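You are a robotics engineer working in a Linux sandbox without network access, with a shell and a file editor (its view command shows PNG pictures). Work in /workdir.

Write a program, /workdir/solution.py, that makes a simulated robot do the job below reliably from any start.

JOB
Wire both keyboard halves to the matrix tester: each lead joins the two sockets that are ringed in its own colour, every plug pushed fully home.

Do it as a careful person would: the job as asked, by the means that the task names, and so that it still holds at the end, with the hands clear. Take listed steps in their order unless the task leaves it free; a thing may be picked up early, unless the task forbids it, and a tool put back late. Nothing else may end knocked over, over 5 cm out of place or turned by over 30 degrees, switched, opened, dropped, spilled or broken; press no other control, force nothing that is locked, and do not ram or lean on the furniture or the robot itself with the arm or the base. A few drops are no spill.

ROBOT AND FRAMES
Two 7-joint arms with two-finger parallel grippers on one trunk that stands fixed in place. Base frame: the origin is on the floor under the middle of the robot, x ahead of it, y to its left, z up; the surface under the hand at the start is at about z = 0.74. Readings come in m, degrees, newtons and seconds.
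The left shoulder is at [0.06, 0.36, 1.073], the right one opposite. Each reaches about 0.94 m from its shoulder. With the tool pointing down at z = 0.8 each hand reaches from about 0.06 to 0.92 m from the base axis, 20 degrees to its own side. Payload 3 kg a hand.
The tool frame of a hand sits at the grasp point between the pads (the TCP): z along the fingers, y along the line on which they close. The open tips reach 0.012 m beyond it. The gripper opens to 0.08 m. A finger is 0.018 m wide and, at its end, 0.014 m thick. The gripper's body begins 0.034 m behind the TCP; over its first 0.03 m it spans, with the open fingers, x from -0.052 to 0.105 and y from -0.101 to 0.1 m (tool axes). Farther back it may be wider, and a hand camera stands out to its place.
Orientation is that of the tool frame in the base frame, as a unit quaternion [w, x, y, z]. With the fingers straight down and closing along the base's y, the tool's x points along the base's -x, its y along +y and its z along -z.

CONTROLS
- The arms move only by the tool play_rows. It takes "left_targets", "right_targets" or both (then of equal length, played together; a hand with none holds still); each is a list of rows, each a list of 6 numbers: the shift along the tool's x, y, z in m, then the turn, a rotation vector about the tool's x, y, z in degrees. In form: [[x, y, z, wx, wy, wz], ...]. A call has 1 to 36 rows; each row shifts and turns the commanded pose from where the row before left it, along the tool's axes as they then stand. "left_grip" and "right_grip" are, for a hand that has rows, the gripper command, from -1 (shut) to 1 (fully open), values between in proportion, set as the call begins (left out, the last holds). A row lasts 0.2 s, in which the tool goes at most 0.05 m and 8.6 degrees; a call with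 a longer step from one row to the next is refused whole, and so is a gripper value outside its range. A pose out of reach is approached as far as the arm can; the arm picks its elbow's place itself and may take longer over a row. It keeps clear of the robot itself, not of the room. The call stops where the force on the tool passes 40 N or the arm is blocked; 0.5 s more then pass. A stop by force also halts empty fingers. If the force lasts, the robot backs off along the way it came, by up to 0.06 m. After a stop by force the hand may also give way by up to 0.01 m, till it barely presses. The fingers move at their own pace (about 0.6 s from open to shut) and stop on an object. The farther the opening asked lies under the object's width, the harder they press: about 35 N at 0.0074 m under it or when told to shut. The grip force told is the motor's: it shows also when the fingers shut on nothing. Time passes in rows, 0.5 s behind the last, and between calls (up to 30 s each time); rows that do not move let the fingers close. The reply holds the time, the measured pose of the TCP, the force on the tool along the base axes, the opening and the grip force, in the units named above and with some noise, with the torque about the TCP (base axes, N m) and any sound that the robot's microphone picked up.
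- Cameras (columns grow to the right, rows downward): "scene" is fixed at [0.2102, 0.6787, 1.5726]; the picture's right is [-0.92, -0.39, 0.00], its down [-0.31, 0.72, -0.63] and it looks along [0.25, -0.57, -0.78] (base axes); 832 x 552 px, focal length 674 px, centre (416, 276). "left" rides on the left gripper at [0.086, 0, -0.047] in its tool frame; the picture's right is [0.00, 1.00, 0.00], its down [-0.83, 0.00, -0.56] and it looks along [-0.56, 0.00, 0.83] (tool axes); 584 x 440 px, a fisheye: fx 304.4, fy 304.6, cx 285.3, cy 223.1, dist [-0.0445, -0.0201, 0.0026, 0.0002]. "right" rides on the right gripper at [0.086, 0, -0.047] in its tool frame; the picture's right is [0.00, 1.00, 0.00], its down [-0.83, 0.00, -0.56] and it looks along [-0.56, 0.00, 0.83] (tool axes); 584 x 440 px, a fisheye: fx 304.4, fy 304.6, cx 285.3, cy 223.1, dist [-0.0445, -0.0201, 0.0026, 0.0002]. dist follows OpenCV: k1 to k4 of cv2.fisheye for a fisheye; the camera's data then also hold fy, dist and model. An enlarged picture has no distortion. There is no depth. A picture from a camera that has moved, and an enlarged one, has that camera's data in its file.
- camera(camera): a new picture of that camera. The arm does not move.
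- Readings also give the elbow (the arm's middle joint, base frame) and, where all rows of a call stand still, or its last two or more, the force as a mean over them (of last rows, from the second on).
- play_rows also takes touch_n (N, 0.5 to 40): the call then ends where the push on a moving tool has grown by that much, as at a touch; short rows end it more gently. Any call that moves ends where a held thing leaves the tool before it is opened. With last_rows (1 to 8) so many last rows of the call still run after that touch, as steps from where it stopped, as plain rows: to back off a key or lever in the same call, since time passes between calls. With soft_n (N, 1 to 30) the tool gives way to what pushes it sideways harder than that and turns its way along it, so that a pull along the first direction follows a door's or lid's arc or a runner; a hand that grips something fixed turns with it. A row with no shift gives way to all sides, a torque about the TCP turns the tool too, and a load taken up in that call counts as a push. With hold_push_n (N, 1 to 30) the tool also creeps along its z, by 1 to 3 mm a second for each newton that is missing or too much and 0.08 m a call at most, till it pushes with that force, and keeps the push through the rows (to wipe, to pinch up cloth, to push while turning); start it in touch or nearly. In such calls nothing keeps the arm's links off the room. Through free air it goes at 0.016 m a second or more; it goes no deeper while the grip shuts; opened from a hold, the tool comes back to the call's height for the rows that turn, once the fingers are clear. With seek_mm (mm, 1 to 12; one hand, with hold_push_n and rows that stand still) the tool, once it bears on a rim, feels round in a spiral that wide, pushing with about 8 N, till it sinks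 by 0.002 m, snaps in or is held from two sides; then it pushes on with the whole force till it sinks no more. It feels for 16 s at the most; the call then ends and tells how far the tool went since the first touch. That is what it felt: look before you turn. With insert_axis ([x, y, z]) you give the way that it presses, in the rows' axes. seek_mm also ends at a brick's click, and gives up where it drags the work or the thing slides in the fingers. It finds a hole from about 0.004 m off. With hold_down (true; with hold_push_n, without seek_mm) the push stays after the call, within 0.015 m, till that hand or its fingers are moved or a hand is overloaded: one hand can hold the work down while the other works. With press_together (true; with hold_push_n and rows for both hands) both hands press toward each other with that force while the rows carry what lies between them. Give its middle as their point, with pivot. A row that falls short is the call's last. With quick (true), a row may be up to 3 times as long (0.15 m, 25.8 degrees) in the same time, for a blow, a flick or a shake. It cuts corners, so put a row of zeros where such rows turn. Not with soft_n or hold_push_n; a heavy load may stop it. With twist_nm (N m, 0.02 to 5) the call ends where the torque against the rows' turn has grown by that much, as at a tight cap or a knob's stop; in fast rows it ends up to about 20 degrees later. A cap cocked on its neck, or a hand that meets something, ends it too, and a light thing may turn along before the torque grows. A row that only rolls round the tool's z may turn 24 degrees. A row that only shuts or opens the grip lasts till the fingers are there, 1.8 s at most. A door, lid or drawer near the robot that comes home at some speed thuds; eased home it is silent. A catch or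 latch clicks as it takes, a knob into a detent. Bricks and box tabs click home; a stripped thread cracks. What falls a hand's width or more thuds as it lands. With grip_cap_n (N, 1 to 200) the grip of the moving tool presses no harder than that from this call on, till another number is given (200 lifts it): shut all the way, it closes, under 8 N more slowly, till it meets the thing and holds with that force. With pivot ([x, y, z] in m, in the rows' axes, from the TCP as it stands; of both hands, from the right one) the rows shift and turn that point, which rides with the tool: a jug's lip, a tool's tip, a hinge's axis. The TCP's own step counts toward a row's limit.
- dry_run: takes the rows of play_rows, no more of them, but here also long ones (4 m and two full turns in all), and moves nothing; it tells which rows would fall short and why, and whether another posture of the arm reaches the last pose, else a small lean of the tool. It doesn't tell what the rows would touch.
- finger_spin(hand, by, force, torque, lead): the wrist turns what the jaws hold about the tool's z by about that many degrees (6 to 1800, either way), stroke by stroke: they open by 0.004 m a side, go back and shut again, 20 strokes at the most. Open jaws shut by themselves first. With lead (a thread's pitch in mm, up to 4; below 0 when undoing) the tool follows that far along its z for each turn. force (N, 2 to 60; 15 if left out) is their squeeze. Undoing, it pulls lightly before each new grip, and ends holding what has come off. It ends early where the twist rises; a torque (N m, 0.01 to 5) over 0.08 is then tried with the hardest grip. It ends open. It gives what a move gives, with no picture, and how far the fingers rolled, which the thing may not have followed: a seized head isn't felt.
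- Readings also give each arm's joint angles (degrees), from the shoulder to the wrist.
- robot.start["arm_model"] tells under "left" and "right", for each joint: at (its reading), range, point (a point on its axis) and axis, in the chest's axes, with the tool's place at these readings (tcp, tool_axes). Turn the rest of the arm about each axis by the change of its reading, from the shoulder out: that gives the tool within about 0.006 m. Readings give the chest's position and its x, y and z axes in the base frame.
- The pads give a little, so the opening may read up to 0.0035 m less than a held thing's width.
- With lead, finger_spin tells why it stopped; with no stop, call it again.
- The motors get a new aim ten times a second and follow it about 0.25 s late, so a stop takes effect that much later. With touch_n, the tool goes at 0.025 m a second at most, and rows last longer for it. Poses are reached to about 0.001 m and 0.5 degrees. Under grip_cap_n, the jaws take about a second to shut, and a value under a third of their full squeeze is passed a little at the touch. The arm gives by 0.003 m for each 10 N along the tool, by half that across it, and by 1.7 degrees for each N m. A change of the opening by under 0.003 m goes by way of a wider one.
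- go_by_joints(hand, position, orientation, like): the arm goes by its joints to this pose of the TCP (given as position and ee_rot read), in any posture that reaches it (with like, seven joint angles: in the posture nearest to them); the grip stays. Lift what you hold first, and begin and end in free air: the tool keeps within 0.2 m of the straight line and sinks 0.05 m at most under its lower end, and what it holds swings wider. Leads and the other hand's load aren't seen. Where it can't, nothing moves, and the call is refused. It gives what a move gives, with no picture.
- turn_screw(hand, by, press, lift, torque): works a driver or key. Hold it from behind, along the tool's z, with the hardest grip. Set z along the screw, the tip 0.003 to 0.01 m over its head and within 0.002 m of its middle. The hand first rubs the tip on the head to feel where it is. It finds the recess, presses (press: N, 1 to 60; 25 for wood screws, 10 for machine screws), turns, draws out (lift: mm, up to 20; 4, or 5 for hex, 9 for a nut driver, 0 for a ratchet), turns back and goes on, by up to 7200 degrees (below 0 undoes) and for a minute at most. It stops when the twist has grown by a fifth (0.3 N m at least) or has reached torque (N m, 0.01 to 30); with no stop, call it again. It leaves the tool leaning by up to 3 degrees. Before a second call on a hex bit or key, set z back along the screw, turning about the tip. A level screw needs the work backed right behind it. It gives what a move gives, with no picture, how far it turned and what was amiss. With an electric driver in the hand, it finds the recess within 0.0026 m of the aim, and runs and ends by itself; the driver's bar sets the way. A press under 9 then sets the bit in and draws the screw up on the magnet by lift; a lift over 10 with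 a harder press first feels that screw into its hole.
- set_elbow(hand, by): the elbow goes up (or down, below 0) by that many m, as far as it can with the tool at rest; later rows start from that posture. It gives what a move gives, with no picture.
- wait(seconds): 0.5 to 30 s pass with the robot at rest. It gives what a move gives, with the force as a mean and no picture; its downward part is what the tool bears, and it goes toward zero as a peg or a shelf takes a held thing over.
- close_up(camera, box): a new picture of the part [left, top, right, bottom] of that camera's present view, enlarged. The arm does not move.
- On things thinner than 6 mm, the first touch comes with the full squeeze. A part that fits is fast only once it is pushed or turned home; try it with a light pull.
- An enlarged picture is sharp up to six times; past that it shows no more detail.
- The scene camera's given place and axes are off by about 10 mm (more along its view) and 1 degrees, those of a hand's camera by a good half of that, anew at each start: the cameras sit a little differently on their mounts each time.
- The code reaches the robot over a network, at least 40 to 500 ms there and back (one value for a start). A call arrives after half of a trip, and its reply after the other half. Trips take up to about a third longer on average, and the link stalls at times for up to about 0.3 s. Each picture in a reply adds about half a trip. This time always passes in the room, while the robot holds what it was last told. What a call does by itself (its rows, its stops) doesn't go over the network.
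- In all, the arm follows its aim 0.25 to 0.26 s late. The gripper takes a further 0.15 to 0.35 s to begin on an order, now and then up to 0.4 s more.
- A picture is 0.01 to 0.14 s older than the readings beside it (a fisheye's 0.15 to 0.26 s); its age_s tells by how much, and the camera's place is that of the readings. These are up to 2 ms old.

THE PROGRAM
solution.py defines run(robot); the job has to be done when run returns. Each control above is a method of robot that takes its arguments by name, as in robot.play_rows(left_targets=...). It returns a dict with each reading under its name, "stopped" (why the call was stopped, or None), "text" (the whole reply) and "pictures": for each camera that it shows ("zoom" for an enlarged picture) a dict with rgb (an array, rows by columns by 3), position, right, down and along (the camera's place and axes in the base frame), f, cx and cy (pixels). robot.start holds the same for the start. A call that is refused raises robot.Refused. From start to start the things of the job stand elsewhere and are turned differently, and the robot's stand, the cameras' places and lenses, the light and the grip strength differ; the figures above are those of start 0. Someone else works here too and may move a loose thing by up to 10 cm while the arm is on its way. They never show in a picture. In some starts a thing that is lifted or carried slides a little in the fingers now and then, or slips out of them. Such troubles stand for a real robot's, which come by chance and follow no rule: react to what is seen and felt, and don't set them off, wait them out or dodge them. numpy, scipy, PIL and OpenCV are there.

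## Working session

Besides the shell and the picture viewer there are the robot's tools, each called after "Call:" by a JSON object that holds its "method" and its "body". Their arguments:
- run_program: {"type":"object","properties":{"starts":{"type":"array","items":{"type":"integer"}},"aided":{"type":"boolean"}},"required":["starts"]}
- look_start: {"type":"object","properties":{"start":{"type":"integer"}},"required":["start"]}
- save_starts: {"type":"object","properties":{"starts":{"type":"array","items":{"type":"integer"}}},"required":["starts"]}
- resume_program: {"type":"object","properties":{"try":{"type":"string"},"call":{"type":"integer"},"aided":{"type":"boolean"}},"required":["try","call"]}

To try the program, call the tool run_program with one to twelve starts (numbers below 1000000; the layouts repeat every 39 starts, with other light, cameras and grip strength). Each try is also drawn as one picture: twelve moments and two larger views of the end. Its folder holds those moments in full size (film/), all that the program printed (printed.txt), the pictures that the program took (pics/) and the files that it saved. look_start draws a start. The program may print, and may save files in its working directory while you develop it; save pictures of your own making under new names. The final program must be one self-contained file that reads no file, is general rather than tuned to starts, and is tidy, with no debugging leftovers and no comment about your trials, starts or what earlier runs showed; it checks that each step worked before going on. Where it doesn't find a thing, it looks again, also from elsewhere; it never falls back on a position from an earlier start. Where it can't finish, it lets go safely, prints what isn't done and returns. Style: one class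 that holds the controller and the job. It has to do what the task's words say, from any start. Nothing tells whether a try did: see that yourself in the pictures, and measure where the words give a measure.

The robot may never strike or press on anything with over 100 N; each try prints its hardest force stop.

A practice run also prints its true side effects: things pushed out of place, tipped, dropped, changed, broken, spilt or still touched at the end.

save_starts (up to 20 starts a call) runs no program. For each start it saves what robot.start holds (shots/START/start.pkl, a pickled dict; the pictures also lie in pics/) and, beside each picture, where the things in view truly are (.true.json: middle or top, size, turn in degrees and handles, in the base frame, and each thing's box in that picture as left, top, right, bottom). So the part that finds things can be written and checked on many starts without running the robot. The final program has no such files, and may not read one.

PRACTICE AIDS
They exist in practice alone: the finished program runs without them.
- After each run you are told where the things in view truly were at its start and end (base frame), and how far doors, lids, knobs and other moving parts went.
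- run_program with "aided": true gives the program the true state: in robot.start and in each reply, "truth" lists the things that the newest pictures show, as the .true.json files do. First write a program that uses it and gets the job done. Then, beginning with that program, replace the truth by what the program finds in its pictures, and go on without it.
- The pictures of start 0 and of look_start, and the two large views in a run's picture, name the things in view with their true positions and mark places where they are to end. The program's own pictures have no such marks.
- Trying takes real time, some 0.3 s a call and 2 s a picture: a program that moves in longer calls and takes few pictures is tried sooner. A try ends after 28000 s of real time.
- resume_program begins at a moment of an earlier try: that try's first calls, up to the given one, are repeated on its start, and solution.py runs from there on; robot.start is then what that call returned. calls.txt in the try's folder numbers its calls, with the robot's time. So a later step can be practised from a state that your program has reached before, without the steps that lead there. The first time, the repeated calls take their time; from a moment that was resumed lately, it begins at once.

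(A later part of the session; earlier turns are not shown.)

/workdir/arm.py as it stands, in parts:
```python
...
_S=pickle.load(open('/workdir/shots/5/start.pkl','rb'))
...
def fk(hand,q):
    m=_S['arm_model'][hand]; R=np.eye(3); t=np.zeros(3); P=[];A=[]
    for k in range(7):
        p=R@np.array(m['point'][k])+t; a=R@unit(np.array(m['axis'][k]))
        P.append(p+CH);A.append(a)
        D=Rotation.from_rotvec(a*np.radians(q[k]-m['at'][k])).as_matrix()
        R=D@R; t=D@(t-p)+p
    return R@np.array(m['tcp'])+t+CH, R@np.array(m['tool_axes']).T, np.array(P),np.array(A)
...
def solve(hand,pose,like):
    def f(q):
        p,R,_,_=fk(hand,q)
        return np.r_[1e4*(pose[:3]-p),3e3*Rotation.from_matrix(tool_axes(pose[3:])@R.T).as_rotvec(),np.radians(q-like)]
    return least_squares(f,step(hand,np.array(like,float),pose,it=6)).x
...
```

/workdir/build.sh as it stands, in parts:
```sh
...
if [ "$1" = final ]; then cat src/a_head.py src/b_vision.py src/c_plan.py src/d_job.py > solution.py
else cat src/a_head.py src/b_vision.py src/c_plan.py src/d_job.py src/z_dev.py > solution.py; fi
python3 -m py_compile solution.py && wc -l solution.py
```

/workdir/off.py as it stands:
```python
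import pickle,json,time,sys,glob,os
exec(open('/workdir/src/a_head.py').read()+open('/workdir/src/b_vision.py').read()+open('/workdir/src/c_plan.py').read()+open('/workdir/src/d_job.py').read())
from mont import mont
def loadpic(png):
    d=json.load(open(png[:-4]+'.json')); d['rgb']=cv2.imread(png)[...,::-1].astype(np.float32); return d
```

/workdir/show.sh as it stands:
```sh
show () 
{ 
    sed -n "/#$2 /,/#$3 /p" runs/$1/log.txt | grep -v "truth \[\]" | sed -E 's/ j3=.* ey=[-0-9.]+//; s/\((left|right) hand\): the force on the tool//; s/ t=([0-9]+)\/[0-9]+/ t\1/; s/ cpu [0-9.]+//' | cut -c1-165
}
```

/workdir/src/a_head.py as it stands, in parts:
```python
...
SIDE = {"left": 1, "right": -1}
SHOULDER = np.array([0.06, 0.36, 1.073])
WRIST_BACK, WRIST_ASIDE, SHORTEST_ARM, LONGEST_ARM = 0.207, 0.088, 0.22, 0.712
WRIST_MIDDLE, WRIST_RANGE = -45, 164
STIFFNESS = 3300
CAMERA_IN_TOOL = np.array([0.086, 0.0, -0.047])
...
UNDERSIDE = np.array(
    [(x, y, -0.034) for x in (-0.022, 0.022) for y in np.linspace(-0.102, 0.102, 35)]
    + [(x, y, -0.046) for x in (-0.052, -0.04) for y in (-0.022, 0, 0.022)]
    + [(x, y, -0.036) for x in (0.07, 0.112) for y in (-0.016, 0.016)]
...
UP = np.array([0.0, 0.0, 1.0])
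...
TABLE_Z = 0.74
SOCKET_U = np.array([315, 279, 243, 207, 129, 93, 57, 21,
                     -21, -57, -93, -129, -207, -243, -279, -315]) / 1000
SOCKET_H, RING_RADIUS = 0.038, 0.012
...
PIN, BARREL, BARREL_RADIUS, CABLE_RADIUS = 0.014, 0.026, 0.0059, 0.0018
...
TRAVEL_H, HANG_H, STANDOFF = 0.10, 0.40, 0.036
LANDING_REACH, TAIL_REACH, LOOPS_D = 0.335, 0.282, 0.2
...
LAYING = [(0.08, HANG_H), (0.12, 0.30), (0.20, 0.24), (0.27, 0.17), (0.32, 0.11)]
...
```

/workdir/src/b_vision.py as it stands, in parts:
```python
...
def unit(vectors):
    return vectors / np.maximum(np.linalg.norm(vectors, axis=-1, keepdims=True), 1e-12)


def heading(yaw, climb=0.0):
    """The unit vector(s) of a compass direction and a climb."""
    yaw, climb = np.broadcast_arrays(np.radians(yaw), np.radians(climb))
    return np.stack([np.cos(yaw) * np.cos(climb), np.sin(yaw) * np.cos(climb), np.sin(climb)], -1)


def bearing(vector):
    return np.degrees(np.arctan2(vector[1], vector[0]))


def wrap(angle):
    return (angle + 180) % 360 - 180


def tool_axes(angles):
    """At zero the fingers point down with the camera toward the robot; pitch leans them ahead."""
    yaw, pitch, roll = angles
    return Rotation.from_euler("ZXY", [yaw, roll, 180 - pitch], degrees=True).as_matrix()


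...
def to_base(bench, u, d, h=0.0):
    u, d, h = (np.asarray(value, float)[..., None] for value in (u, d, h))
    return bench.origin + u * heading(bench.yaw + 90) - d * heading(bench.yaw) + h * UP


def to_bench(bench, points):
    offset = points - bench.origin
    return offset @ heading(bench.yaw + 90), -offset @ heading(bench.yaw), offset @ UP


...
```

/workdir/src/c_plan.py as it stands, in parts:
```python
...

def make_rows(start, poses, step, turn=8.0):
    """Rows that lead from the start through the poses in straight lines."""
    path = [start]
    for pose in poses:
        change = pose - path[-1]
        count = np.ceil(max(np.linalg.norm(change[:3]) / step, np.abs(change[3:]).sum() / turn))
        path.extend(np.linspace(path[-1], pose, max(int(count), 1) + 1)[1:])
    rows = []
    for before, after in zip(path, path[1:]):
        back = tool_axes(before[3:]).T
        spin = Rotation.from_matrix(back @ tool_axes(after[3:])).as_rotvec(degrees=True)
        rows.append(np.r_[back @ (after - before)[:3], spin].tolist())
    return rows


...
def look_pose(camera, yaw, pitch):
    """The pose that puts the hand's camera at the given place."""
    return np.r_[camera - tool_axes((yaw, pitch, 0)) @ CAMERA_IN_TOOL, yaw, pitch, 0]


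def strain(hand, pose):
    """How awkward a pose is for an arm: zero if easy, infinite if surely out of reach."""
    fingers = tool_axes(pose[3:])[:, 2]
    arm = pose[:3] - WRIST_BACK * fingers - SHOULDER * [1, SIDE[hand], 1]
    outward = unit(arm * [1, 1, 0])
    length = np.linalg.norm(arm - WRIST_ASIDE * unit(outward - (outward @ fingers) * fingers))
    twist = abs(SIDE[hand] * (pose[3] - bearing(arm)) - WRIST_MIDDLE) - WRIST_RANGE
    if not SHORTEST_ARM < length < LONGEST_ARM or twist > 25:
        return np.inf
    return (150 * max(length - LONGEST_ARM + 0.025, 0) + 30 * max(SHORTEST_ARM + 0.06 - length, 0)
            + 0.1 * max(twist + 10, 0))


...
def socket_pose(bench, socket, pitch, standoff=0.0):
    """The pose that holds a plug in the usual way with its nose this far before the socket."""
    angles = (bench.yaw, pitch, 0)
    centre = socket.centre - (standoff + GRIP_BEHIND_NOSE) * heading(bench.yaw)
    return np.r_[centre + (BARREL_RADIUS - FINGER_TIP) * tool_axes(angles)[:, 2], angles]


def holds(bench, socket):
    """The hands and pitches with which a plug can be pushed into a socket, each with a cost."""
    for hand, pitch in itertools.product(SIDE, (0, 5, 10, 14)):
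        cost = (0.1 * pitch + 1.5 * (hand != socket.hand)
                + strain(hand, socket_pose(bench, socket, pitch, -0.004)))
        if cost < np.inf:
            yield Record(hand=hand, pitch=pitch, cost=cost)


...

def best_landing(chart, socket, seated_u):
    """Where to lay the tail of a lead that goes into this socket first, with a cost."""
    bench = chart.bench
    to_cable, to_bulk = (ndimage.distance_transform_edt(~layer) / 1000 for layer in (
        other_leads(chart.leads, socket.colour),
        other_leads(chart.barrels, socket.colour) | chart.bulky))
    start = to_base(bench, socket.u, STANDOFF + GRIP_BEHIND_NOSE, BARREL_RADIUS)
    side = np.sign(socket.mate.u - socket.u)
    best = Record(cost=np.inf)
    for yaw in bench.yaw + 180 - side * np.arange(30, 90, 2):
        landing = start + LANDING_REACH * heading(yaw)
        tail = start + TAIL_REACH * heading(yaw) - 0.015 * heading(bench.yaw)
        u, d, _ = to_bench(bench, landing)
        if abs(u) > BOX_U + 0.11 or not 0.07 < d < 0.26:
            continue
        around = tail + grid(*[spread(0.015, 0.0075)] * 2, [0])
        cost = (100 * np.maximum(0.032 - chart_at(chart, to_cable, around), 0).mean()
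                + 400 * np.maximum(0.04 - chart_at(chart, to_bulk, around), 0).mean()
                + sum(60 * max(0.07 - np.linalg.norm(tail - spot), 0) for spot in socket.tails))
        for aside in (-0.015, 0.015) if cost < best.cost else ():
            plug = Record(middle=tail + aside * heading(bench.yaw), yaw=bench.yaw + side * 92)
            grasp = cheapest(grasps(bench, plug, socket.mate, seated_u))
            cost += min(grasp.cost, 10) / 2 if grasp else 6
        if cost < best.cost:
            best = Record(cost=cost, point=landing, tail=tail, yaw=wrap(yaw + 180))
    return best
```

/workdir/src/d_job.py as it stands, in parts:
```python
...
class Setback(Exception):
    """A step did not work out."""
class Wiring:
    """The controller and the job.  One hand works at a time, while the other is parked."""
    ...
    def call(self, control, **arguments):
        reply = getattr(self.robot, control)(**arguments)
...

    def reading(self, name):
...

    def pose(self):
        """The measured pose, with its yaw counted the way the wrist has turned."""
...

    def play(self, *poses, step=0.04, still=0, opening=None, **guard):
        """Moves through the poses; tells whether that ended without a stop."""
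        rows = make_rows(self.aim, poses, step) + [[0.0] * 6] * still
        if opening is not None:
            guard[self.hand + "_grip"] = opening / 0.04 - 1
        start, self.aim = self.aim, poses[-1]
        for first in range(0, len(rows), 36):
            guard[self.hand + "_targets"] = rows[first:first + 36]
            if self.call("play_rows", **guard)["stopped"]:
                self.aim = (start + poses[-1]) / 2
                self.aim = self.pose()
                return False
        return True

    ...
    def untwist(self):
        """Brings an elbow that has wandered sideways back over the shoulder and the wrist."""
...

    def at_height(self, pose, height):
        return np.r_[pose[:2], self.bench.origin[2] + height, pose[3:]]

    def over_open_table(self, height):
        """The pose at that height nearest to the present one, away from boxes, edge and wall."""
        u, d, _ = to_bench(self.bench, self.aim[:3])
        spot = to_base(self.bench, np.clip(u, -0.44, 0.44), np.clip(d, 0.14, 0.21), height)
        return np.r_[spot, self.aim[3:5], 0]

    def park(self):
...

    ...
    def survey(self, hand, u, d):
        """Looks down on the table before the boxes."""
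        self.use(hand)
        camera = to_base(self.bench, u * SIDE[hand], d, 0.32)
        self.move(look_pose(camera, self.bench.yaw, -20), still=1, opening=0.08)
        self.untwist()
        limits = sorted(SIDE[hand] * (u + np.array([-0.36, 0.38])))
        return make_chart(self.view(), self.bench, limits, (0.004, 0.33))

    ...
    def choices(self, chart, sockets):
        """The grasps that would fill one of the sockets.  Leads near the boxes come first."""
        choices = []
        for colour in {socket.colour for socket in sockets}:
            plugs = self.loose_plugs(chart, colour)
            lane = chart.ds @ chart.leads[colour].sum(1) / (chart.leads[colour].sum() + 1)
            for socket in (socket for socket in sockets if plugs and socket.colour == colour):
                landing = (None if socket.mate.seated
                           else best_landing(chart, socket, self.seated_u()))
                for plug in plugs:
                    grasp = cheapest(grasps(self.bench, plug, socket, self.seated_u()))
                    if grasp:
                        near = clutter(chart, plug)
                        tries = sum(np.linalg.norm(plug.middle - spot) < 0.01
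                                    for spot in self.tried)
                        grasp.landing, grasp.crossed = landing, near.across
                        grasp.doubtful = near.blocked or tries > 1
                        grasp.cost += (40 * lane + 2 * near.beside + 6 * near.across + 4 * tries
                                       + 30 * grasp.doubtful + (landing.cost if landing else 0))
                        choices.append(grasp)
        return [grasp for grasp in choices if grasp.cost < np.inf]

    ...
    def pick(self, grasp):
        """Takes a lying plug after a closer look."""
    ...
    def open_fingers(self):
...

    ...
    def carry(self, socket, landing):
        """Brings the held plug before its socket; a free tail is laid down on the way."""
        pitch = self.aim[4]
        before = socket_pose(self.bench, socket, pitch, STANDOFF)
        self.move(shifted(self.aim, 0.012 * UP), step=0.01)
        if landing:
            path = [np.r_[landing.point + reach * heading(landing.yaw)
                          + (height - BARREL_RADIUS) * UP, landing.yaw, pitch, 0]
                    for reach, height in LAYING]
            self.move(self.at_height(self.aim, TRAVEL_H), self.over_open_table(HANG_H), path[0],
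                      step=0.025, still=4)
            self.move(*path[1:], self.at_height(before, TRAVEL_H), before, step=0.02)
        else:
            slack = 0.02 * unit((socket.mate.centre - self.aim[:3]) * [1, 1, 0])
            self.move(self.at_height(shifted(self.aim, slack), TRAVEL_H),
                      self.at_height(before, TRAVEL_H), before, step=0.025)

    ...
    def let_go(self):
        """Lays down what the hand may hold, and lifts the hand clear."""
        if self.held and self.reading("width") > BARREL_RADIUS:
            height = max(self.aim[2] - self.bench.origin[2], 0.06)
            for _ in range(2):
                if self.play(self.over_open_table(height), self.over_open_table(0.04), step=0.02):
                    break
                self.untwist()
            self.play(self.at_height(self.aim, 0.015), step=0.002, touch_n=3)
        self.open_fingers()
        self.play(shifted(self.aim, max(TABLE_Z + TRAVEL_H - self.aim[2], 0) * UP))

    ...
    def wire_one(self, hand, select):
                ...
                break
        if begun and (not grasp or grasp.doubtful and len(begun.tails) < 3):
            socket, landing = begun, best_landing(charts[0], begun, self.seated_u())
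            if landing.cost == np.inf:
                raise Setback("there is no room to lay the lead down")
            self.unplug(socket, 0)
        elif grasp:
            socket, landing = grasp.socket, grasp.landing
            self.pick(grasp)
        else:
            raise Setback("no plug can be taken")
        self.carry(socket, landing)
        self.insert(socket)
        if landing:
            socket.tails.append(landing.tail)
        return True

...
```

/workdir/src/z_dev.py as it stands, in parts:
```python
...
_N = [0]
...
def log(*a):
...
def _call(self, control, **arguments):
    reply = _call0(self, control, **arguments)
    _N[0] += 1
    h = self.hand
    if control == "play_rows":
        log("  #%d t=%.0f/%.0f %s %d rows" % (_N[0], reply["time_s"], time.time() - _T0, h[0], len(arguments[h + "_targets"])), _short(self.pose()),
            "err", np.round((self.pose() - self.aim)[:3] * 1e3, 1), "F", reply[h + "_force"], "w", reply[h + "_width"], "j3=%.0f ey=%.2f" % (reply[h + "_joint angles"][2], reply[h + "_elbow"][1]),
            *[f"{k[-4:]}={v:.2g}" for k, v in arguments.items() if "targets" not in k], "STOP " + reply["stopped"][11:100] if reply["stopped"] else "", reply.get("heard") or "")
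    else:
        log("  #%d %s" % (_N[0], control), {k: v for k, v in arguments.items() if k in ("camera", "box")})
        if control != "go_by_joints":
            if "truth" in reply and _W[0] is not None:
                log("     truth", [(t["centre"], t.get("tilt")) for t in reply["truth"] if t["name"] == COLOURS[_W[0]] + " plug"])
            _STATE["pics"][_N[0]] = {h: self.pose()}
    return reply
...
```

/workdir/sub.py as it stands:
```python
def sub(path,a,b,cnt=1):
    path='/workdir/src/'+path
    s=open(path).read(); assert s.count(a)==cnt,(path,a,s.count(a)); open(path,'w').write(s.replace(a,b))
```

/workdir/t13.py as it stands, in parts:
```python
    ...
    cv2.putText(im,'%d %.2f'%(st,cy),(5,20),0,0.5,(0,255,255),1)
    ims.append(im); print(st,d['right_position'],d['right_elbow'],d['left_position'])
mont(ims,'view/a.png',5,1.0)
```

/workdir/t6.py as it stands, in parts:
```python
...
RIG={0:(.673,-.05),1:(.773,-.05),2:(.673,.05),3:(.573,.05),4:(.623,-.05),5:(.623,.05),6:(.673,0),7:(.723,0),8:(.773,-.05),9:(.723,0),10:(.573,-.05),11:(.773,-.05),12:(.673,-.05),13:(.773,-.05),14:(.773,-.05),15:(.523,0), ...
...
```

```bash
cd /workdir; python3 - <<'E'
from off import *
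from t6 import RIG
np.set_printoptions(suppress=True,precision=3,linewidth=200)
for run in sorted(glob.glob('runs/01[12]_start*')):
    st=int(run.split('start')[1]); S=pickle.load(open(run+'/state.pkl','rb'))
    out=[];rs=[]
    for name,n,args in S['events']:
        if name=='pick':
            g=args[0]; r=np.linalg.norm((g.pose[:3]-SHOULDER*[1,SIDE[g.hand],1])[:2]); rs.append(r)
            if g.hand!=g.socket.hand: out.append('%s %s u=%.3f land=%d cost %.1f'%(g.hand,g.pose[[0,1,3,4]].round(2),g.socket.u,bool(g.landing),g.cost))
    print(st,RIG[st],'r %.2f..%.2f'%(min(rs),max(rs)),*out,sep=' | ')
E
```

```text
0 | (0.673, -0.05) | r 0.35..0.66
11 | (0.773, -0.05) | r 0.44..0.70
12 | (0.673, -0.05) | r 0.38..0.69
15 | (0.523, 0) | r 0.34..0.55
16 | (0.773, -0.05) | r 0.47..0.73
2 | (0.673, 0.05) | r 0.38..0.59
6 | (0.673, 0) | r 0.39..0.66
8 | (0.773, -0.05) | r 0.48..0.72
1 | (0.773, -0.05) | r 0.43..0.71
10 | (0.573, -0.05) | r 0.28..0.79 | right [  0.32   0.39 110.    10.  ] u=0.093 land=1 cost 10.5
13 | (0.773, -0.05) | r 0.47..0.68
14 | (0.773, -0.05) | r 0.47..0.68
17 | (0.723, 0) | r 0.38..0.65
18 | (0.723, 0) | r 0.40..0.67
19 | (0.723, 0) | r 0.40..0.61
3 | (0.573, 0.05) | r 0.32..0.58
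4 | (0.623, -0.05) | r 0.35..0.56
5 | (0.623, 0.05) | r 0.37..0.60
7 | (0.723, 0) | r 0.42..0.66
9 | (0.723, 0) | r 0.43..0.65
```

```bash
cd /workdir; grep -n "choices\|> pick\|> carry" runs/012_start10/log.txt | cut -c1-220 | sed -n 10,40p; . ./show.sh; show 012_start1 1 24 | cut -c1-140; show 012_start14 228 238
```

```text
123:    choices cpu 3.9 ye(441,88)>207:2.8 ye(441,88)>57:2.8 ye(98,50)>207:5.5 ye(98,50)>57:5.5 re(50,169)>279:7.3 re(50,169)>129:7.3 re(388,173)>279:7.4
124:> pick {hand=left pose=(0.4846 0.3887 0.7529 96.0 0.0 0.0) plug={colour=yellow middle=(0.4843 0.3917 0.7458) yaw=96 match=0.9647} socket={hand=left u=0.207 colour=yellow} cost=2.787 landing={cost=0 point=(0.3749 -0.1
133:> carry {hand=left u=0.207 colour=yellow} {cost=0 point=(0.3749 -0.1441 0.7458) tail=(0.3830 -0.0964 0.7458) yaw=64.15}
157:    choices cpu 0.2 ye(-41,202)>57:5.4
158:> pick {hand=left pose=(0.3721 -0.0876 0.7529 -100.0 0.0 0.0) plug={colour=yellow middle=(0.3716 -0.0906 0.7458) yaw=-100 match=0.9974} socket={hand=left u=0.057 colour=yellow} cost=5.392 landing=None crossed=False d
167:> carry {hand=left u=0.057 colour=yellow} None
188:    choices cpu 3.0 re(50,169)>279:7.3 re(389,172)>279:7.4 re(50,169)>129:7.7 re(389,172)>129:7.8 gr(26,217)>243:9.0 gr(26,217)>21:9.0 or(443,251)>93:10.7
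189:> pick {hand=left pose=(0.4034 0.0030 0.7529 -64.0 0.0 0.0) plug={colour=red middle=(0.4047 0.0003 0.7458) yaw=-64 match=0.9978} socket={hand=left u=0.279 colour=red} cost=7.261 landing={cost=0 point=(0.4181 -0.0895 
198:> carry {hand=left u=0.279 colour=red} {cost=0 point=(0.4181 -0.0895 0.7458) tail=(0.4193 -0.0391 0.7458) yaw=72.15}
221:    choices cpu 0.2 re(15,148)>129:4.5
222:> pick {hand=left pose=(0.4247 -0.0315 0.7529 -84.0 0.0 0.0) plug={colour=red middle=(0.4250 -0.0344 0.7458) yaw=-84 match=0.9985} socket={hand=left u=0.129 colour=red} cost=4.468 landing=None crossed=False doubtful=
231:> carry {hand=left u=0.129 colour=red} None
251:    choices cpu 1.4 gr(25,217)>243:9.0 gr(25,217)>21:9.4 or(442,251)>93:10.5 or(442,251)>315:11.9 gr(369,234)>243:12.5 gr(369,234)>21:12.9 or(122,126)>315:15.4
252:> pick {hand=left pose=(0.3561 -0.0218 0.7529 -88.5 0.0 0.0) plug={colour=green middle=(0.3562 -0.0248 0.7458) yaw=-88.5 match=0.9942} socket={hand=left u=0.243 colour=green} cost=9.023 landing={cost=0 point=(0.3153 
261:> carry {hand=left u=0.243 colour=green} {cost=0 point=(0.3153 -0.0711 0.7458) tail=(0.3328 -0.0293 0.7458) yaw=52.15}
285:    choices cpu 0.2 gr(13,231)>21:5.9
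286:> pick {hand=left pose=(0.3437 -0.0343 0.7529 -114.0 0.0 0.0) plug={colour=green middle=(0.3424 -0.0371 0.7458) yaw=-114 match=0.9923} socket={hand=left u=0.021 colour=green} cost=5.874 landing=None crossed=False dou
295:> carry {hand=left u=0.021 colour=green} None
315:    choices cpu 0.8 or(442,251)>93:10.5 or(442,251)>315:11.9 or(121,126)>315:15.4 or(121,126)>93:15.4
316:> pick {hand=right pose=(0.3228 0.3881 0.7543 110.0 10.0 0.0) plug={colour=orange middle=(0.3213 0.3923 0.7458) yaw=110 match=0.9869} socket={hand=left u=0.093 colour=orange} cost=10.51 landing={cost=0 point=(0.4169 
327:> carry {hand=left u=0.093 colour=orange} {cost=0 point=(0.4169 0.3617 0.7458) tail=(0.4184 0.3113 0.7458) yaw=-71.85}
350:    choices cpu 0.6 or(472,243)>315:10.4 or(472,243)>93:10.4 or(145,134)>315:15.5 or(145,134)>93:15.5
351:> pick {hand=left pose=(0.3299 0.4173 0.7543 104.0 10.0 0.0) plug={colour=orange middle=(0.3288 0.4217 0.7458) yaw=104 match=0.9824} socket={hand=left u=0.315 colour=orange} cost=10.39 landing={cost=0 point=(0.3151 0
360:> carry {hand=left u=0.315 colour=orange} {cost=0 point=(0.3151 0.0009 0.7458) tail=(0.3326 0.0427 0.7458) yaw=52.15}
383:    choices cpu 0.3 or(97,253)>93:6.4
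384:> pick {hand=left pose=(0.3220 0.0491 0.7529 -127.5 0.0 0.0) plug={colour=orange middle=(0.3202 0.0467 0.7458) yaw=-127.5 match=0.9961} socket={hand=left u=0.093 colour=orange} cost=6.414 landing=None crossed=False d
393:> carry {hand=left u=0.093 colour=orange} None
416:    choices cpu 2.7 pi(-478,18)>-315:1.2 pi(-478,18)>-93:1.3 bl(-129,157)>-243:5.4 bl(-470,114)>-243:5.4 bl(-129,157)>-21:5.4 bl(-470,114)>-21:5.4 pu(-107,293)>-207:12.2
417:> pick {hand=right pose=(0.5561 -0.5249 0.7529 -86.0 0.0 0.0) plug={colour=pink middle=(0.5564 -0.5279 0.7458) yaw=-86 match=0.9499} socket={hand=right u=-0.315 colour=pink} cost=1.18 landing={cost=0 point=(0.3247 -0
426:> carry {hand=right u=-0.315 colour=pink} {cost=0 point=(0.3247 -0.0941 0.7458) tail=(0.3410 -0.1369 0.7458) yaw=-53.85}
447:    choices cpu 0.5 pi(-97,235)>-93:5.8
  #1 t2 r 7 rows (0.3990 -0.3822 1.0813 0.0 0.2 0.1) err [-1.  -2.2  1.3] F [0.1, -0.9, 0.3] w 0.08  
  #2 t4 l 7 rows (0.4474 0.1492 1.0515 0.0 0.1 0.0) err [-2.6 -0.8  1.5] F [-0.4, 0.3, 1.2] w 0.0799 grip=1  
  #3 camera {'camera': 'left'}
  #4 t7 l 9 rows (0.6492 0.1124 0.9083 0.5 0.2 -0.0) err [1.9 1.3 0.5] F [-0.8, 0.0, -0.7] w 0.0799  
  #5 camera {'camera': 'left'}
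  #6 t11 l 13 rows (0.6480 0.1219 0.8972 75.7 -10.0 -0.2) err [-0.5 -0.1  0.2] F [-1.4, -1.3, 0.1] w 0.0799  
  #7 camera {'camera': 'left'}
  #8 t15 l 16 rows (0.6703 0.1112 0.8870 0.3 25.1 -0.1) err [-1.7 -0.1  0.5] F [-0.3, 0.0, 1.3] w 0.0799  
  #9 camera {'camera': 'left'}
  #10 t17 l 4 rows (0.6999 0.1133 0.8558 0.4 9.9 0.1) err [-0.8  1.7 -0.1] F [0.0, -1.1, 0.0] w 0.0799  
  #11 camera {'camera': 'left'}
  #12 t21 l 14 rows (0.6481 0.1004 0.8964 -74.5 -9.9 -0.0) err [-0.6  0.1 -0.6] F [0.3, 0.7, 0.6] w 0.0799  
  #13 camera {'camera': 'left'}
  #14 t25 l 13 rows (0.6761 0.1112 0.8854 0.3 -20.1 0.1) err [-0.5 -0.2  0.8] F [-0.2, -0.1, 0.2] w 0.0799  
  #15 camera {'camera': 'left'}
!! calibrate_hand not all of the rings were seen well
> let_go
  #16 t33 l 1 rows (0.6761 0.1112 0.8855 0.3 -20.1 0.1) err [-0.5 -0.2  0.9] F [0.2, -0.4, 0.3] w 0.0186 grip=-0.53  
  #17 t34 l 1 rows (0.6761 0.1112 0.8855 0.3 -20.1 0.1) err [-0.5 -0.2  0.9] F [0.3, 0.2, 0.3] w 0.0186  
> calibrate_hand left [0.6, 0.1...] (0.3150 0.2790 0.2430 0.2 0.1 0.1 0.1 0.0)
  #18 t36 l 6 rows (0.5987 0.1008 1.0513 0.0 0.1 0.2) err [-1.3  0.8  1.3] F [0.4, -0.5, 0.8] w 0.0797 grip=1  
  #19 camera {'camera': 'left'}
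  #20 t39 l 7 rows (0.6747 0.1072 0.9068 0.0 0.0 0.2) err [-2.  -2.8 -1. ] F [-0.1, 0.4, 0.9] w 0.0797  
  #21 camera {'camera': 'left'}
  #22 t42 l 13 rows (0.6772 0.1222 0.8981 74.9 -9.8 -0.2) err [-0.8  1.4  1.1] F [-1.0, -0.4, 0.2] w 0.0797  
  #23 camera {'camera': 'left'}
  #24 t47 l 16 rows (0.7008 0.1102 0.8873 -0.1 25.0 -0.1) err [-0.7  0.2  0.8] F [0.5, -0.9, 0.1] w 0.0797  
  #228 camera {'camera': 'right'}
    choices pi(-368,97)>-315:3.6
> pick {hand=right pose=(0.6761 -0.4147 0.7530 -76.0 0.0 0.0) plug={colour=pink middle=(0.6768 -0.4176 0.7459) yaw=-76 match=0.9699} socket={hand=right u=-0.315 colo
  #230 t456 r 13 rows (0.6742 -0.4158 0.8422 -75.8 0.2 0.5) err [-1.9 -1.1  2.2] F [-0.2, -1.2, -0.3] w 0.0185 grip=-0.53  
  #231 camera {'camera': 'right'}
    fit {colour=pink middle=(0.6768 -0.4178 0.7459) yaw=-76 match=1}
  #232 t460 r 16 rows (0.6758 -0.4141 0.7651 -75.7 0.2 0.5) err [-0.3  0.8  0.1] F [0.0, -0.8, 0.9] w 0.0185 ch_n=6  
  #233 t462 r 5 rows (0.6767 -0.4151 0.7573 -76.2 0.4 0.0) err [0.3 0.6 1.5] F [-0.4, -0.4, 0.1] w 0.0185 ch_n=3 STOP row 5  passed its limit at 40 N (the readings a
  #234 t463 r 1 rows (0.6767 -0.4151 0.7573 -76.2 0.4 0.0) err [0. 0. 0.] F [0.4, -0.4, 0.1] w 0.0105 grip=-1  
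> carry {hand=right u=-0.315 colour=pink} None
  #235 t464 r 2 rows (0.6764 -0.4160 0.7694 -76.2 0.4 -0.1) err [-0.3 -0.9  0.1] F [0.7, -0.2, -1.1] w 0.0105  
  #236 t468 r 16 rows (0.7225 -0.3675 0.7846 -0.3 0.6 0.1) err [ 0.7 -0.9  0.4] F [-0.1, 0.4, 0.1] w 0.0105  
> insert {hand=right u=-0.315 colour=pink}
  #237 close_up {'camera': 'right', 'box': [198, 245, 373, 420]}
< fit_held {nose=(0.7374 -0.3681 0.7737) axis=(0.9996 -0.0057 -0.0272) match=0.8039}
< home_pose [(0.7587 -0.3661 0.7887 -0.0 2.0 0.0), 0.01475]
  #238 t470 r 3 rows (0.7410 -0.3651 0.7878 0.1 1.6 0.1) err [ 1.   0.1 -0.5] F [-0.1, -0.7, 0.1] w 0.0105 ch_n=7  
```

```bash
cd /workdir; cp -r src src_v2; python3 - <<'E'
from sub import sub
sub('a_head.py','''    [(x, y, -0.034) for x in (-0.022, 0.022) for y in np.linspace(-0.102, 0.102, 35)]
''','''    [(x, y, -0.034) for x in np.linspace(-0.022, 0.022, 7) for y in np.linspace(-0.102, 0.102, 35)]
''')
sub('a_head.py','''WRIST_MIDDLE, WRIST_RANGE = -45, 164
''','''WRIST_MIDDLE, WRIST_RANGE, REACH_ACROSS = -45, 164, 0.22
''')
sub('c_plan.py','''def make_rows(start, poses, step, turn=8.0):
    """Rows that lead from the start through the poses in straight lines."""
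    path = [start]
    for pose in poses:
        change = pose - path[-1]
        count = np.ceil(max(np.linalg.norm(change[:3]) / step, np.abs(change[3:]).sum() / turn))
        path.extend(np.linspace(path[-1], pose, max(int(count), 1) + 1)[1:])
    rows = []
''','''def make_path(poses, step, turn):
    """Straight lines through the poses, in pieces of at most that step and turn."""
    path = [poses[0]]
    for pose in poses[1:]:
        change = pose - path[-1]
        count = np.ceil(max(np.linalg.norm(change[:3]) / step, np.abs(change[3:]).sum() / turn))
        path.extend(np.linspace(path[-1], pose, max(int(count), 1) + 1)[1:])
    return path


def make_rows(path):
    rows = []
''')
sub('c_plan.py','''    """How awkward a pose is for an arm: zero if easy, infinite if surely out of reach."""
    fingers = tool_axes(pose[3:])[:, 2]
    arm = pose[:3] - WRIST_BACK * fingers - SHOULDER * [1, SIDE[hand], 1]
    outward = unit(arm * [1, 1, 0])
    length = np.linalg.norm(arm - WRIST_ASIDE * unit(outward - (outward @ fingers) * fingers))
    twist = abs(SIDE[hand] * (pose[3] - bearing(arm)) - WRIST_MIDDLE) - WRIST_RANGE
    if not SHORTEST_ARM < length < LONGEST_ARM or twist > 25:
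        return np.inf
    return (150 * max(length - LONGEST_ARM + 0.025, 0) + 30 * max(SHORTEST_ARM + 0.06 - length, 0)
            + 0.1 * max(twist + 10, 0))
''','''    """How awkward it is for an arm to come down to a pose: zero if easy, infinite if it can't."""
    fingers = tool_axes(pose[3:])[:, 2]
    arm = pose[:3] - WRIST_BACK * fingers - SHOULDER * [1, SIDE[hand], 1]
    outward = unit(arm * [1, 1, 0])
    arm -= WRIST_ASIDE * unit(outward - (outward @ fingers) * fingers)
    far, near = np.linalg.norm(arm) - LONGEST_ARM, SHORTEST_ARM - arm @ outward
    twist = abs(SIDE[hand] * (pose[3] - bearing(outward)) - WRIST_MIDDLE) - WRIST_RANGE
    if far > 0 or near > 0 or twist > 25 or -SIDE[hand] * pose[1] > REACH_ACROSS:
        return np.inf
    return 150 * max(far + 0.025, 0) + 40 * max(near + 0.04, 0) + 0.1 * max(twist + 10, 0)
''')
sub('c_plan.py','''        cost = (0.1 * pitch + 1.5 * (hand != socket.hand)''','''        cost = (0.1 * pitch + 20 * (hand != socket.hand)''')
sub('c_plan.py','''                + sum(60 * max(0.07 - np.linalg.norm(tail - spot), 0) for spot in socket.tails))
''','''                + sum(60 * max(0.07 - np.linalg.norm(tail - spot), 0) for spot in socket.tails)
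                + min(strain(socket.hand, laying_path(landing, wrap(yaw + 180), 0)[0]), 6))
''')
sub('c_plan.py','''def best_landing(chart''','''def laying_path(point, yaw, pitch):
    """The poses that put a hanging lead's tail down at a point and draw the lead out from it."""
    return [np.r_[point + reach * heading(yaw) + (height - BARREL_RADIUS) * UP, yaw, pitch, 0]
            for reach, height in LAYING]


def best_landing(chart''')
s=open('src/d_job.py').read()
a=s.index('    def play(self'); b=s.index('    def at_height')
s=s[:a]+'''    def play(self, pose, step=0.04, still=0, opening=None, **guard):
        """Moves straight to a pose near by; tells whether the hand got there without a stop."""
        guard[self.hand + "_targets"] = make_rows(make_path([self.aim, pose], step, 8)
                                                  + [pose] * still)
        if opening is not None:
            guard[self.hand + "_grip"] = opening / 0.04 - 1
        reply = self.call("play_rows", **guard)
        self.aim = pose
        if reply["stopped"] or "short" in reply["text"]:
            self.aim = self.pose()
            return False
        return True

    def move(self, *poses, step=0.04, still=0, **options):
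        """Moves through free air leg by leg, and checks that the hand keeps what it holds."""
        legs = make_path([self.aim, *poses], min(30 * step, 0.16), 64)[1:]
        for leg in legs:
            self.tuck_elbow()
            free = self.play(leg, step, still * (leg is legs[-1]), **options)
            if self.held and self.reading("width") < BARREL_RADIUS:
                self.held = None
                raise Setback("the plug has left the fingers")
            miss = np.abs(self.pose() - leg)
            if not free or miss[:3].max() > 0.008 or miss[3:].max() > 4:
                self.aim = self.pose()
                raise Setback(f"the {self.hand} hand did not get there")

    def steer(self, pose, **options):
        """A short move that also makes up for the arm's present error."""
        return self.play(self.aim + pose - self.pose(), **options)

    def reaches(self, *poses):
        rows = make_rows(make_path([self.aim, *poses], 0.2, 30))
        return "fall short" not in self.robot.dry_run(**{self.hand + "_targets": rows})["text"]

    def tuck_elbow(self):
        """Keeps the upper arm from leaning out sideways, where the room's wall may be near."""
        joints = np.array(self.reading("joint angles"))
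        inward, lean, twist = -SIDE[self.hand] * joints[0], joints[1], joints[2]
        wanted = np.clip(lean * np.cos(np.radians(twist)) / 2, -15, 15)
        strays = lean < 15 and inward > wanted + 15 or lean > -15 and inward < wanted - 15
        if self.aim[2] > TABLE_Z + 0.9 * TRAVEL_H and (strays or inward > 70 and not self.held):
            joints[0] = -SIDE[self.hand] * wanted
            joints[1] *= np.cos(np.radians(twist))
            joints[2] += -SIDE[self.hand] * inward - joints[0]
            x, y, z, w = Rotation.from_matrix(tool_axes(self.aim[3:])).as_quat()
            with contextlib.suppress(self.robot.Refused):
                self.call("go_by_joints", hand=self.hand, position=self.aim[:3].tolist(),
                          orientation=[w, x, y, z], like=joints.tolist())

'''+s[b:]
open('src/d_job.py','w').write(s)
sub('d_job.py','''        self.untwist()
        limits''','''        limits''')
sub('d_job.py','''        spot = to_base(self.bench, np.clip(u, -0.44, 0.44), np.clip(d, 0.14, 0.21), height)
''','''        u = np.clip(u, *sorted(SIDE[self.hand] * np.array([-0.06, 0.44])))
        spot = to_base(self.bench, u, np.clip(d, 0.14, 0.21), height)
''')
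sub('d_job.py','''            path = [np.r_[landing.point + reach * heading(landing.yaw)
                          + (height - BARREL_RADIUS) * UP, landing.yaw, pitch, 0]
                    for reach, height in LAYING]
''','''            path = laying_path(landing.point, landing.yaw, pitch)
''')
sub('d_job.py','''        if self.held and self.reading("width") > BARREL_RADIUS:
            height = max(self.aim[2] - self.bench.origin[2], 0.06)
            for _ in range(2):
                if self.play(self.over_open_table(height), self.over_open_table(0.04), step=0.02):
                    break
                self.untwist()
            self.play(self.at_height(self.aim, 0.015), step=0.002, touch_n=3)
        self.open_fingers()
''','''        if self.held:
            height = max(self.aim[2] - self.bench.origin[2], 0.06)
            with contextlib.suppress(Setback):
                self.move(self.at_height(self.aim, height), self.over_open_table(height),
                          self.over_open_table(0.04), step=0.02)
        if self.held:
            with contextlib.suppress(Setback):
                self.move(self.at_height(self.aim, 0.015), step=0.002, touch_n=3)
        self.open_fingers()
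''')
sub('d_job.py','''                        grasp.doubtful = near.blocked or tries > 1
''','''                        grasp.fetch = bool(landing) and grasp.hand != socket.hand
                        grasp.doubtful = near.blocked or tries > 1
''')
sub('d_job.py','''            self.pick(grasp)
        else:''','''            self.pick(grasp)
            if grasp.fetch:
                self.let_go()
                return True
        else:''')
sub('z_dev.py','''"j3=%.0f ey=%.2f" % (reply[h + "_joint angles"][2], reply[h + "_elbow"][1]),''','''"j3=%.0f,%.0f,%.0f,%.0f ey=%.3f" % (*np.array(reply[h + "_joint angles"])[[0, 1, 2, 6]], reply[h + "_elbow"][1]), "SHORT " + reply["text"][:300].replace("\\n", " ") if "short" in reply["text"] else "",''')
sub('z_dev.py','''        log("  #%d %s" % (_N[0], control), {k: v for k, v in arguments.items() if k in ("camera", "box")})
''','''        log("  #%d %s" % (_N[0], control), {k: v for k, v in arguments.items() if k in ("camera", "box")}, *([np.round(arguments["like"]), np.round(reply[h + "_joint angles"]), np.round((self.pose() - self.aim)[:3] * 1e3, 1), reply["time_s"], reply["stopped"], reply.get("heard")] if control == "go_by_joints" else []))
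''')
E
cat > t40.py <<'E'
from arm import *
rng=np.random.default_rng(int(sys.argv[1]))
class Fake:
    class Refused(Exception): pass
    def __init__(s):
        s.q=np.array(_S['right_joint angles'],float); s.p,s.R,_,_=fk('right',s.q); s.log=[]; s.resets=0; s.calls=0; s.dev=[]
        s.start=s.reply()
    def reply(s):
        p,R,P,A=fk('right',s.q); x,y,z,w=Rotation.from_matrix(R).as_quat()
        return {'right_position':p,'right_ee_rot':[w,x,y,z],'right_joint angles':s.q,'right_width':0.011,'text':'','stopped':None}
    def note(s):
        p,R,P,A=fk('right',s.q); b=bearing(p-[.06,-.36,0]); s.log.append((P[3][1]+0.42+0.0008*max(b,0),s.tag,s.q.round(),p.round(2)))
    def goto(s,it):
        for _ in range(it):
            p,R,P,A=fk('right',s.q)
            e=np.r_[s.p-p,Rotation.from_matrix(s.R@R.T).as_rotvec()]; J=np.r_[np.cross(A,p-P).T,A.T]
            s.q=s.q+np.degrees(J.T@np.linalg.solve(J@J.T+1e-5*np.eye(6),e))
    def play_rows(s,right_targets,**k):
        s.calls+=1; assert len(right_targets)<=36
        for r in right_targets:
            s.p=s.p+s.R@r[:3]; s.R=s.R@Rotation.from_rotvec(r[3:],degrees=True).as_matrix(); s.goto(2); s.note()
        return s.reply()
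    def go_by_joints(s,hand,position,orientation,like):
        s.resets+=1; q0=s.q; s.q=solve('right',W.aim,np.array(like)); s.note()
        s.dev.append((np.linalg.norm(fk('right',(q0+s.q)/2)[0]-s.p),bool(W.held)))
        return s.reply()
res=[]
for trial in range(int(sys.argv[2])):
    F=Fake(); W=Wiring(F); F.tag='park'
    bench=W.bench=Record(origin=np.array([rng.choice([.523,.573,.623,.673,.773]),0.05,0.74]),yaw=0)
    W.park(); n=0
    while n<4:
        su=rng.choice(SOCKET_U[8:]); sock=Record(u=su,hand='right',centre=to_base(bench,su,0,SOCKET_H))
        sock.mate=Record(centre=to_base(bench,-0.336-su,0,SOCKET_H))
        u=rng.uniform(-0.48,0.05); pose=np.r_[to_base(bench,u,rng.uniform(0.03,0.29),0.013),(90 if u>-0.24 else -90)+rng.uniform(-25,25),0,0]
        if strain('right',pose)>2.5: continue
        landing=None
        if n%2==0:
            yaw=180-np.sign(-0.168-su)*rng.uniform(50,80); pt=to_base(bench,su,0.052,0.006)+LANDING_REACH*heading(yaw)
            if abs(to_bench(bench,pt)[0])>0.45: continue
            landing=Record(point=pt,yaw=wrap(yaw+180))
        n+=1
        F.tag='survey'; W.move(look_pose(to_base(bench,-0.2,0.17,0.32),0,-20))
        F.tag='pick'; W.move(W.at_height(pose,TRAVEL_H)); W.play(pose); W.held=True
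        F.tag='carry'; W.carry(sock,landing); W.held=None
        F.tag='insert'; W.play(socket_pose(bench,sock,0)); W.move(W.at_height(W.aim,TRAVEL_H))
    F.tag='park'; W.park()
    m=min(F.log,key=lambda x:x[0]); res.append((m,bench.origin[0],F.resets,F.calls,max([d for d,h in F.dev if h] or [0])))
for m,x,r,c,d in sorted(res,key=lambda r:r[0][0])[:8]: print('%.3f'%m[0],*m[1:],x,r,c,'%.3f'%d)
print('resets',np.mean([r[2] for r in res]),'dev',max(r[4] for r in res))
E
timeout 500 python3 t40.py 0 30
```

```text
Traceback (most recent call last):
  File "/workdir/t40.py", line 29, in <module>
    F=Fake(); W=Wiring(F); F.tag='park'
  File "/workdir/t40.py", line 6, in __init__
    s.q=np.array(_S['right_joint angles'],float); s.p,s.R,_,_=fk('right',s.q); s.log=[]; s.resets=0; s.calls=0; s.dev=[]
                 ^^
NameError: name '_S' is not defined
```

```bash
cd /workdir; sed -i 's/^from arm import \*/from arm import *\nfrom arm import _S/' t40.py; time timeout 560 python3 t40.py 0 30
```

```text
0.016 carry [-16.  20.   5. 156. -20.   5. 114.] [ 0.44 -0.4   0.76] 0.573 10 71 0.002
0.029 carry [-24.  12.  18. 163. -37.   6. 108.] [ 0.39 -0.34  0.78] 0.523 12 71 0.009
0.030 pick [ -7.  33.   0. 127.  -0.  20.  87.] [ 0.6  -0.43  0.75] 0.673 7 70 0.003
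0.039 carry [-20.  12.  17. 164. -35.   6. 103.] [ 0.39 -0.32  0.78] 0.623 5 68 0.001
0.040 park [  4. -39.  -7. 153.  -5.  66.   1.] [ 0.4  -0.38  1.08] 0.773 3 72 0.002
0.040 pick [ -5.  31.   2. 131.  -3.  18.  85.] [ 0.58 -0.39  0.75] 0.673 7 70 0.002
0.046 pick [ -4.  24.  -1. 147.   3.   9.  87.] [ 0.49 -0.4   0.75] 0.623 5 71 0.003
0.049 park [  2. -38.  -5. 153.  -3.  65.  -1.] [ 0.4  -0.38  1.08] 0.773 7 75 0.002
resets 5.433333333333334 dev 0.016815265117005197
real	0m49.061s
user	0m49.114s
sys	0m0.140s
```

```bash
cd /workdir; sed -i 's/inward > wanted + 15 or lean > -15 and inward < wanted - 15/inward > wanted + 12 or lean > -15 and inward < wanted - 12/' src/d_job.py; timeout 560 python3 t40.py 1 30; cat > solution.py <<'E'
import numpy as np
def run(robot):
    rows=[[-0.04,0,0,0,0,0]]*12
    print(robot.dry_run(right_targets=rows)["text"][:700]); print()
    r=robot.play_rows(right_targets=rows); print(r["stopped"], list(r.keys())); print(r["text"][:900]); print()
    r=robot.play_rows(right_targets=[[0.04,0,0,0,0,0]]*5); print(r["stopped"], r["text"][:300]); print()
    r=robot.play_rows(right_targets=[[0,0,0,0,0,8]]*30); print(r["stopped"], r["text"][:500]); print()
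    r=robot.play_rows(right_targets=[[0,0,0,0,0,8]]*10); print(r["stopped"], r["text"][:500]); print()
    r=robot.play_rows(right_targets=[[0,0,0,0,0,0]]*2); print(r["stopped"], r["text"]); print()
E
```

```text
Traceback (most recent call last):
  File "/workdir/t40.py", line 46, in <module>
    F.tag='carry'; W.carry(sock,landing); W.held=None
                   ~~~~~~~^^^^^^^^^^^^^^
  File "<string>", line 901, in carry
  File "<string>", line 677, in move
off.Setback: the right hand did not get there
```

Call:
{"method": "run_program", "body": {"starts": [4], "aided": true}}

```text
start 4: the program ran to its end; ended at 15 s after 6 calls; force stops 0; side effects: none; picture: runs/013_start4/film.png
truly, at the start (base frame, m): red lead middle [0.47, 0.212, 0.743]; red plug middle [0.475, 0.037, 0.746], turned 5.0 degrees; red plug middle [0.465, 0.387, 0.746], turned 1.0 degrees; orange lead middle [0.35, 0.233, 0.743]; orange plug middle [0.344, 0.058, 0.746], turned -2.0 degrees; orange plug middle [0.356, 0.408, 0.746], turned -2.0 degrees; yellow lead middle [0.507, 0.201, 0.743]; yellow plug middle [0.512, 0.026, 0.746], turned 1.0 degrees; yellow plug middle [0.502, 0.376, 0.746], turned 1.0 degrees; green lead middle [0.403, 0.209, 0.743]; green plug middle [0.391, 0.035, 0.746], turned -1.0 degrees; green plug middle [0.415, 0.384, 0.746], turned -4.0 degrees; blue lead middle [0.513, -0.181, 0.743]; blue plug middle [0.555, -0.011, 0.746], turned -14.0 degrees; blue plug middle [0.469, -0.351, 0.746], turned -14.0 degrees; purple lead middle [0.358, -0.19, 0.743]
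truly, at the end (base frame, m): red lead middle [0.47, 0.212, 0.743]; red plug middle [0.475, 0.037, 0.746], turned 5.0 degrees; red plug middle [0.465, 0.387, 0.746], turned 1.0 degrees; orange lead middle [0.35, 0.233, 0.743]; orange plug middle [0.344, 0.058, 0.746], turned -2.0 degrees; orange plug middle [0.356, 0.408, 0.746], turned -2.0 degrees; yellow lead middle [0.507, 0.201, 0.743]; yellow plug middle [0.512, 0.026, 0.746], turned 1.0 degrees; yellow plug middle [0.502, 0.376, 0.746], turned 1.0 degrees; green lead middle [0.403, 0.209, 0.743]; green plug middle [0.391, 0.035, 0.746], turned -1.0 degrees; green plug middle [0.415, 0.384, 0.746], turned -4.0 degrees; blue lead middle [0.513, -0.181, 0.743]; blue plug middle [0.555, -0.011, 0.746], turned -14.0 degrees; blue plug middle [0.469, -0.351, 0.746], turned -14.0 degrees; purple lead middle [0.358, -0.19, 0.743]
ght_elbow: [0.3752, -0.3534, 1.1619]
right hand out of reach, approached as far as the arm can: row 8 (row 8: the arm is stretched; short by 0.023 m and 0.0 degrees)
right joints allow a turn about the tool's z of: [120.0, -210.0]
chest position: [-0.0, -0.0002, 1.073]
chest axes: [[1.0, 0.0, 0.0], [0.0, 1.0, 0.0], [0.0, 0.0, 1.0]]

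None time_s: 6.1
left_position: [0.6656, 0.1877, 1.0099]
left_ee_rot: [0.0, 0.0, 1.0, 0.0]
left_force: [0.3, 0.0, 1.0]
left_wrist_torque: [0.01, 0.0, 0.01]
left_width: 0.0801
left_grip_force: 0.0
left_joint angles: [11.4, 17.3, 5.0, 104.8, -1.7, 58.0, 17.0]
left_elbow: [0.2281, 0.3195, 1.3492]
right_posi

None time_s: 13.6
left_position: [0.6656, 0.1875, 1.0099]
left_ee_rot: [0.0, 0.0, 1.0, 0.0]
left_force: [0.5, -0.4, 0.0]
left_wrist_torque: [0.03, -0.02, -0.03]
left_width: 0.0801
left_grip_force: 0.1
left_joint angles: [11.4, 17.3, 5.0, 104.8, -1.7, 58.0, 17.0]
left_elbow: [0.2281, 0.3195, 1.3492]
right_position: [0.633, -0.3444, 1.0771]
right_ee_rot: [0.001, 0.988, 0.152, 0.002]
right_force: [-0.2, -0.1, -0.2]
right_wrist_torque: [0.01, 0.0, 0.0]
right_width: 0.0802
right_grip_force: 0.2
right_join

None time_s: 14.3
left_position: [0.6657, 0.1875, 1.0098]
left_ee_rot: [0.0, 0.0, 1.0, 0.0]
left_force: [0.5, -0.3, -0.5]
left_wrist_torque: [0.01, 0.04, 0.03]
left_width: 0.0801
left_grip_force: 0.1
left_joint angles: [11.4, 17.2, 5.0, 104.9, -1.7, 57.9, 17.0]
left_elbow: [0.2281, 0.3195, 1.3492]
right_position: [0.6328, -0.3459, 1.0769]
right_ee_rot: [0.002, 0.988, 0.152, 0.001]
right_force: [0.1, -0.7, -0.4]
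right_wrist_torque: [0.07, 0.01, 0.0]
right_width: 0.0802
right_grip_force: 0.1
right_join

None time_s: 15.4
left_position: [0.6655, 0.1876, 1.0099]
left_ee_rot: [0.0, 0.0, 1.0, 0.0]
left_force: [-0.2, -0.8, -0.8]
left_mean force: [-0.05, 0.1, 0.02]
left_wrist_torque: [0.03, 0.0, -0.02]
left_width: 0.0801
left_grip_force: 0.1
left_joint angles: [11.4, 17.3, 5.0, 104.8, -1.7, 58.0, 17.0]
left_elbow: [0.2281, 0.3195, 1.3492]
right_position: [0.6326, -0.3455, 1.0774]
right_ee_rot: [0.001, 0.988, 0.152, 0.002]
right_force: [0.2, 0.7, 0.1]
right_mean force: [-0.21, -0.13, -0.31]
right_wrist_torque: [0.0, 0.0, -0.03]
right_width: 0.0802
right_grip_force: 0.0
right_joint angles: [59.2, 98.8, -123.0, 105.9, 90.1, 123.9, 118.4]
right_elbow: [0.2853, -0.1222, 1.0681]
right joints allow a turn about the tool's z of: [0.0, -320.0]
chest position: [-0.0, -0.0002, 1.073]
chest axes: [[1.0, 0.0, 0.0], [0.0, 1.0, 0.0], [0.0, 0.0, 1.0]]
```

```bash
cd /workdir; grep -v "^left_\|^chest\|^right_[fwg]" runs/013_start4/printed.txt | cut -c1-260 | head -24
```

```text
right hand would fall short: row 8, 9, 10, 11, 12 (row 8: the arm is stretched; short by 0.02 m and 0.0 degrees; no clear posture reaches the last pose from here)

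None ['stopped', 'text', 'time_s', 'left_position', 'left_ee_rot', 'left_force', 'left_wrist_torque', 'left_width', 'left_grip_force', 'left_joint angles', 'left_elbow', 'right_position', 'right_ee_rot', 'right_force', 'right_wrist_torque', 'right_width', 'rig
time_s: 3.1
right_position: [0.8355, -0.3451, 1.0776]
right_ee_rot: [0.001, 0.0, 1.0, 0.0]
right_joint angles: [1.3, 59.2, -0.6, 25.1, 0.6, 95.6, 1.0]
right_elbow: [0.3752, -0.3534, 1.1619]
right hand out of reach, approached as far as the arm can: row 8 (row 8: the arm is stretched; short by 0.023 m and 0.0 degrees)
right joints allow a turn about the tool's z of: [120.0, -210.0]

None time_s: 6.1
right_posi

None time_s: 13.6
right_position: [0.633, -0.3444, 1.0771]
right_ee_rot: [0.001, 0.988, 0.152, 0.002]
right_join

None time_s: 14.3
right_position: [0.6328, -0.3459, 1.0769]
right_ee_rot: [0.002, 0.988, 0.152, 0.001]
right_join
```

```bash
cd /workdir; sed -i 's/or "short" in reply\["text"\]/or "out of reach" in reply["text"]/' src/d_job.py; sed -i "s/F.tag='carry'; W.carry(sock,landing); W.held=None/F.tag='carry'\n        try: W.carry(sock,landing)\n        except Setback: print('FAIL',bench.origin,pose,su,landing,W.aim,F.q,F.p); break\n        W.held=None/" t40.py;  timeout 560 python3 t40.py 1 40
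```

```text
FAIL [0.773 0.05  0.74 ] [  0.568  -0.008   0.753 107.251   0.      0.   ] -0.207 namespace(point=array([0.652, 0.171, 0.746]), yaw=np.float64(-78.16255485439655)) [  0.65    0.068   1.127 -79.539  -0.417  -0.209] [ 33.9    35.915   3.17   58.386  -1.392  85.744 116.11 ] [0.669 0.093 1.14 ]Traceback (most recent call last):
  File "/workdir/t40.py", line 51, in <module>
    F.tag='park'; W.park()
                  ~~~~~~^^
  File "<string>", line 713, in park
  File "<string>", line 677, in move
off.Setback: the right hand did not get there
```

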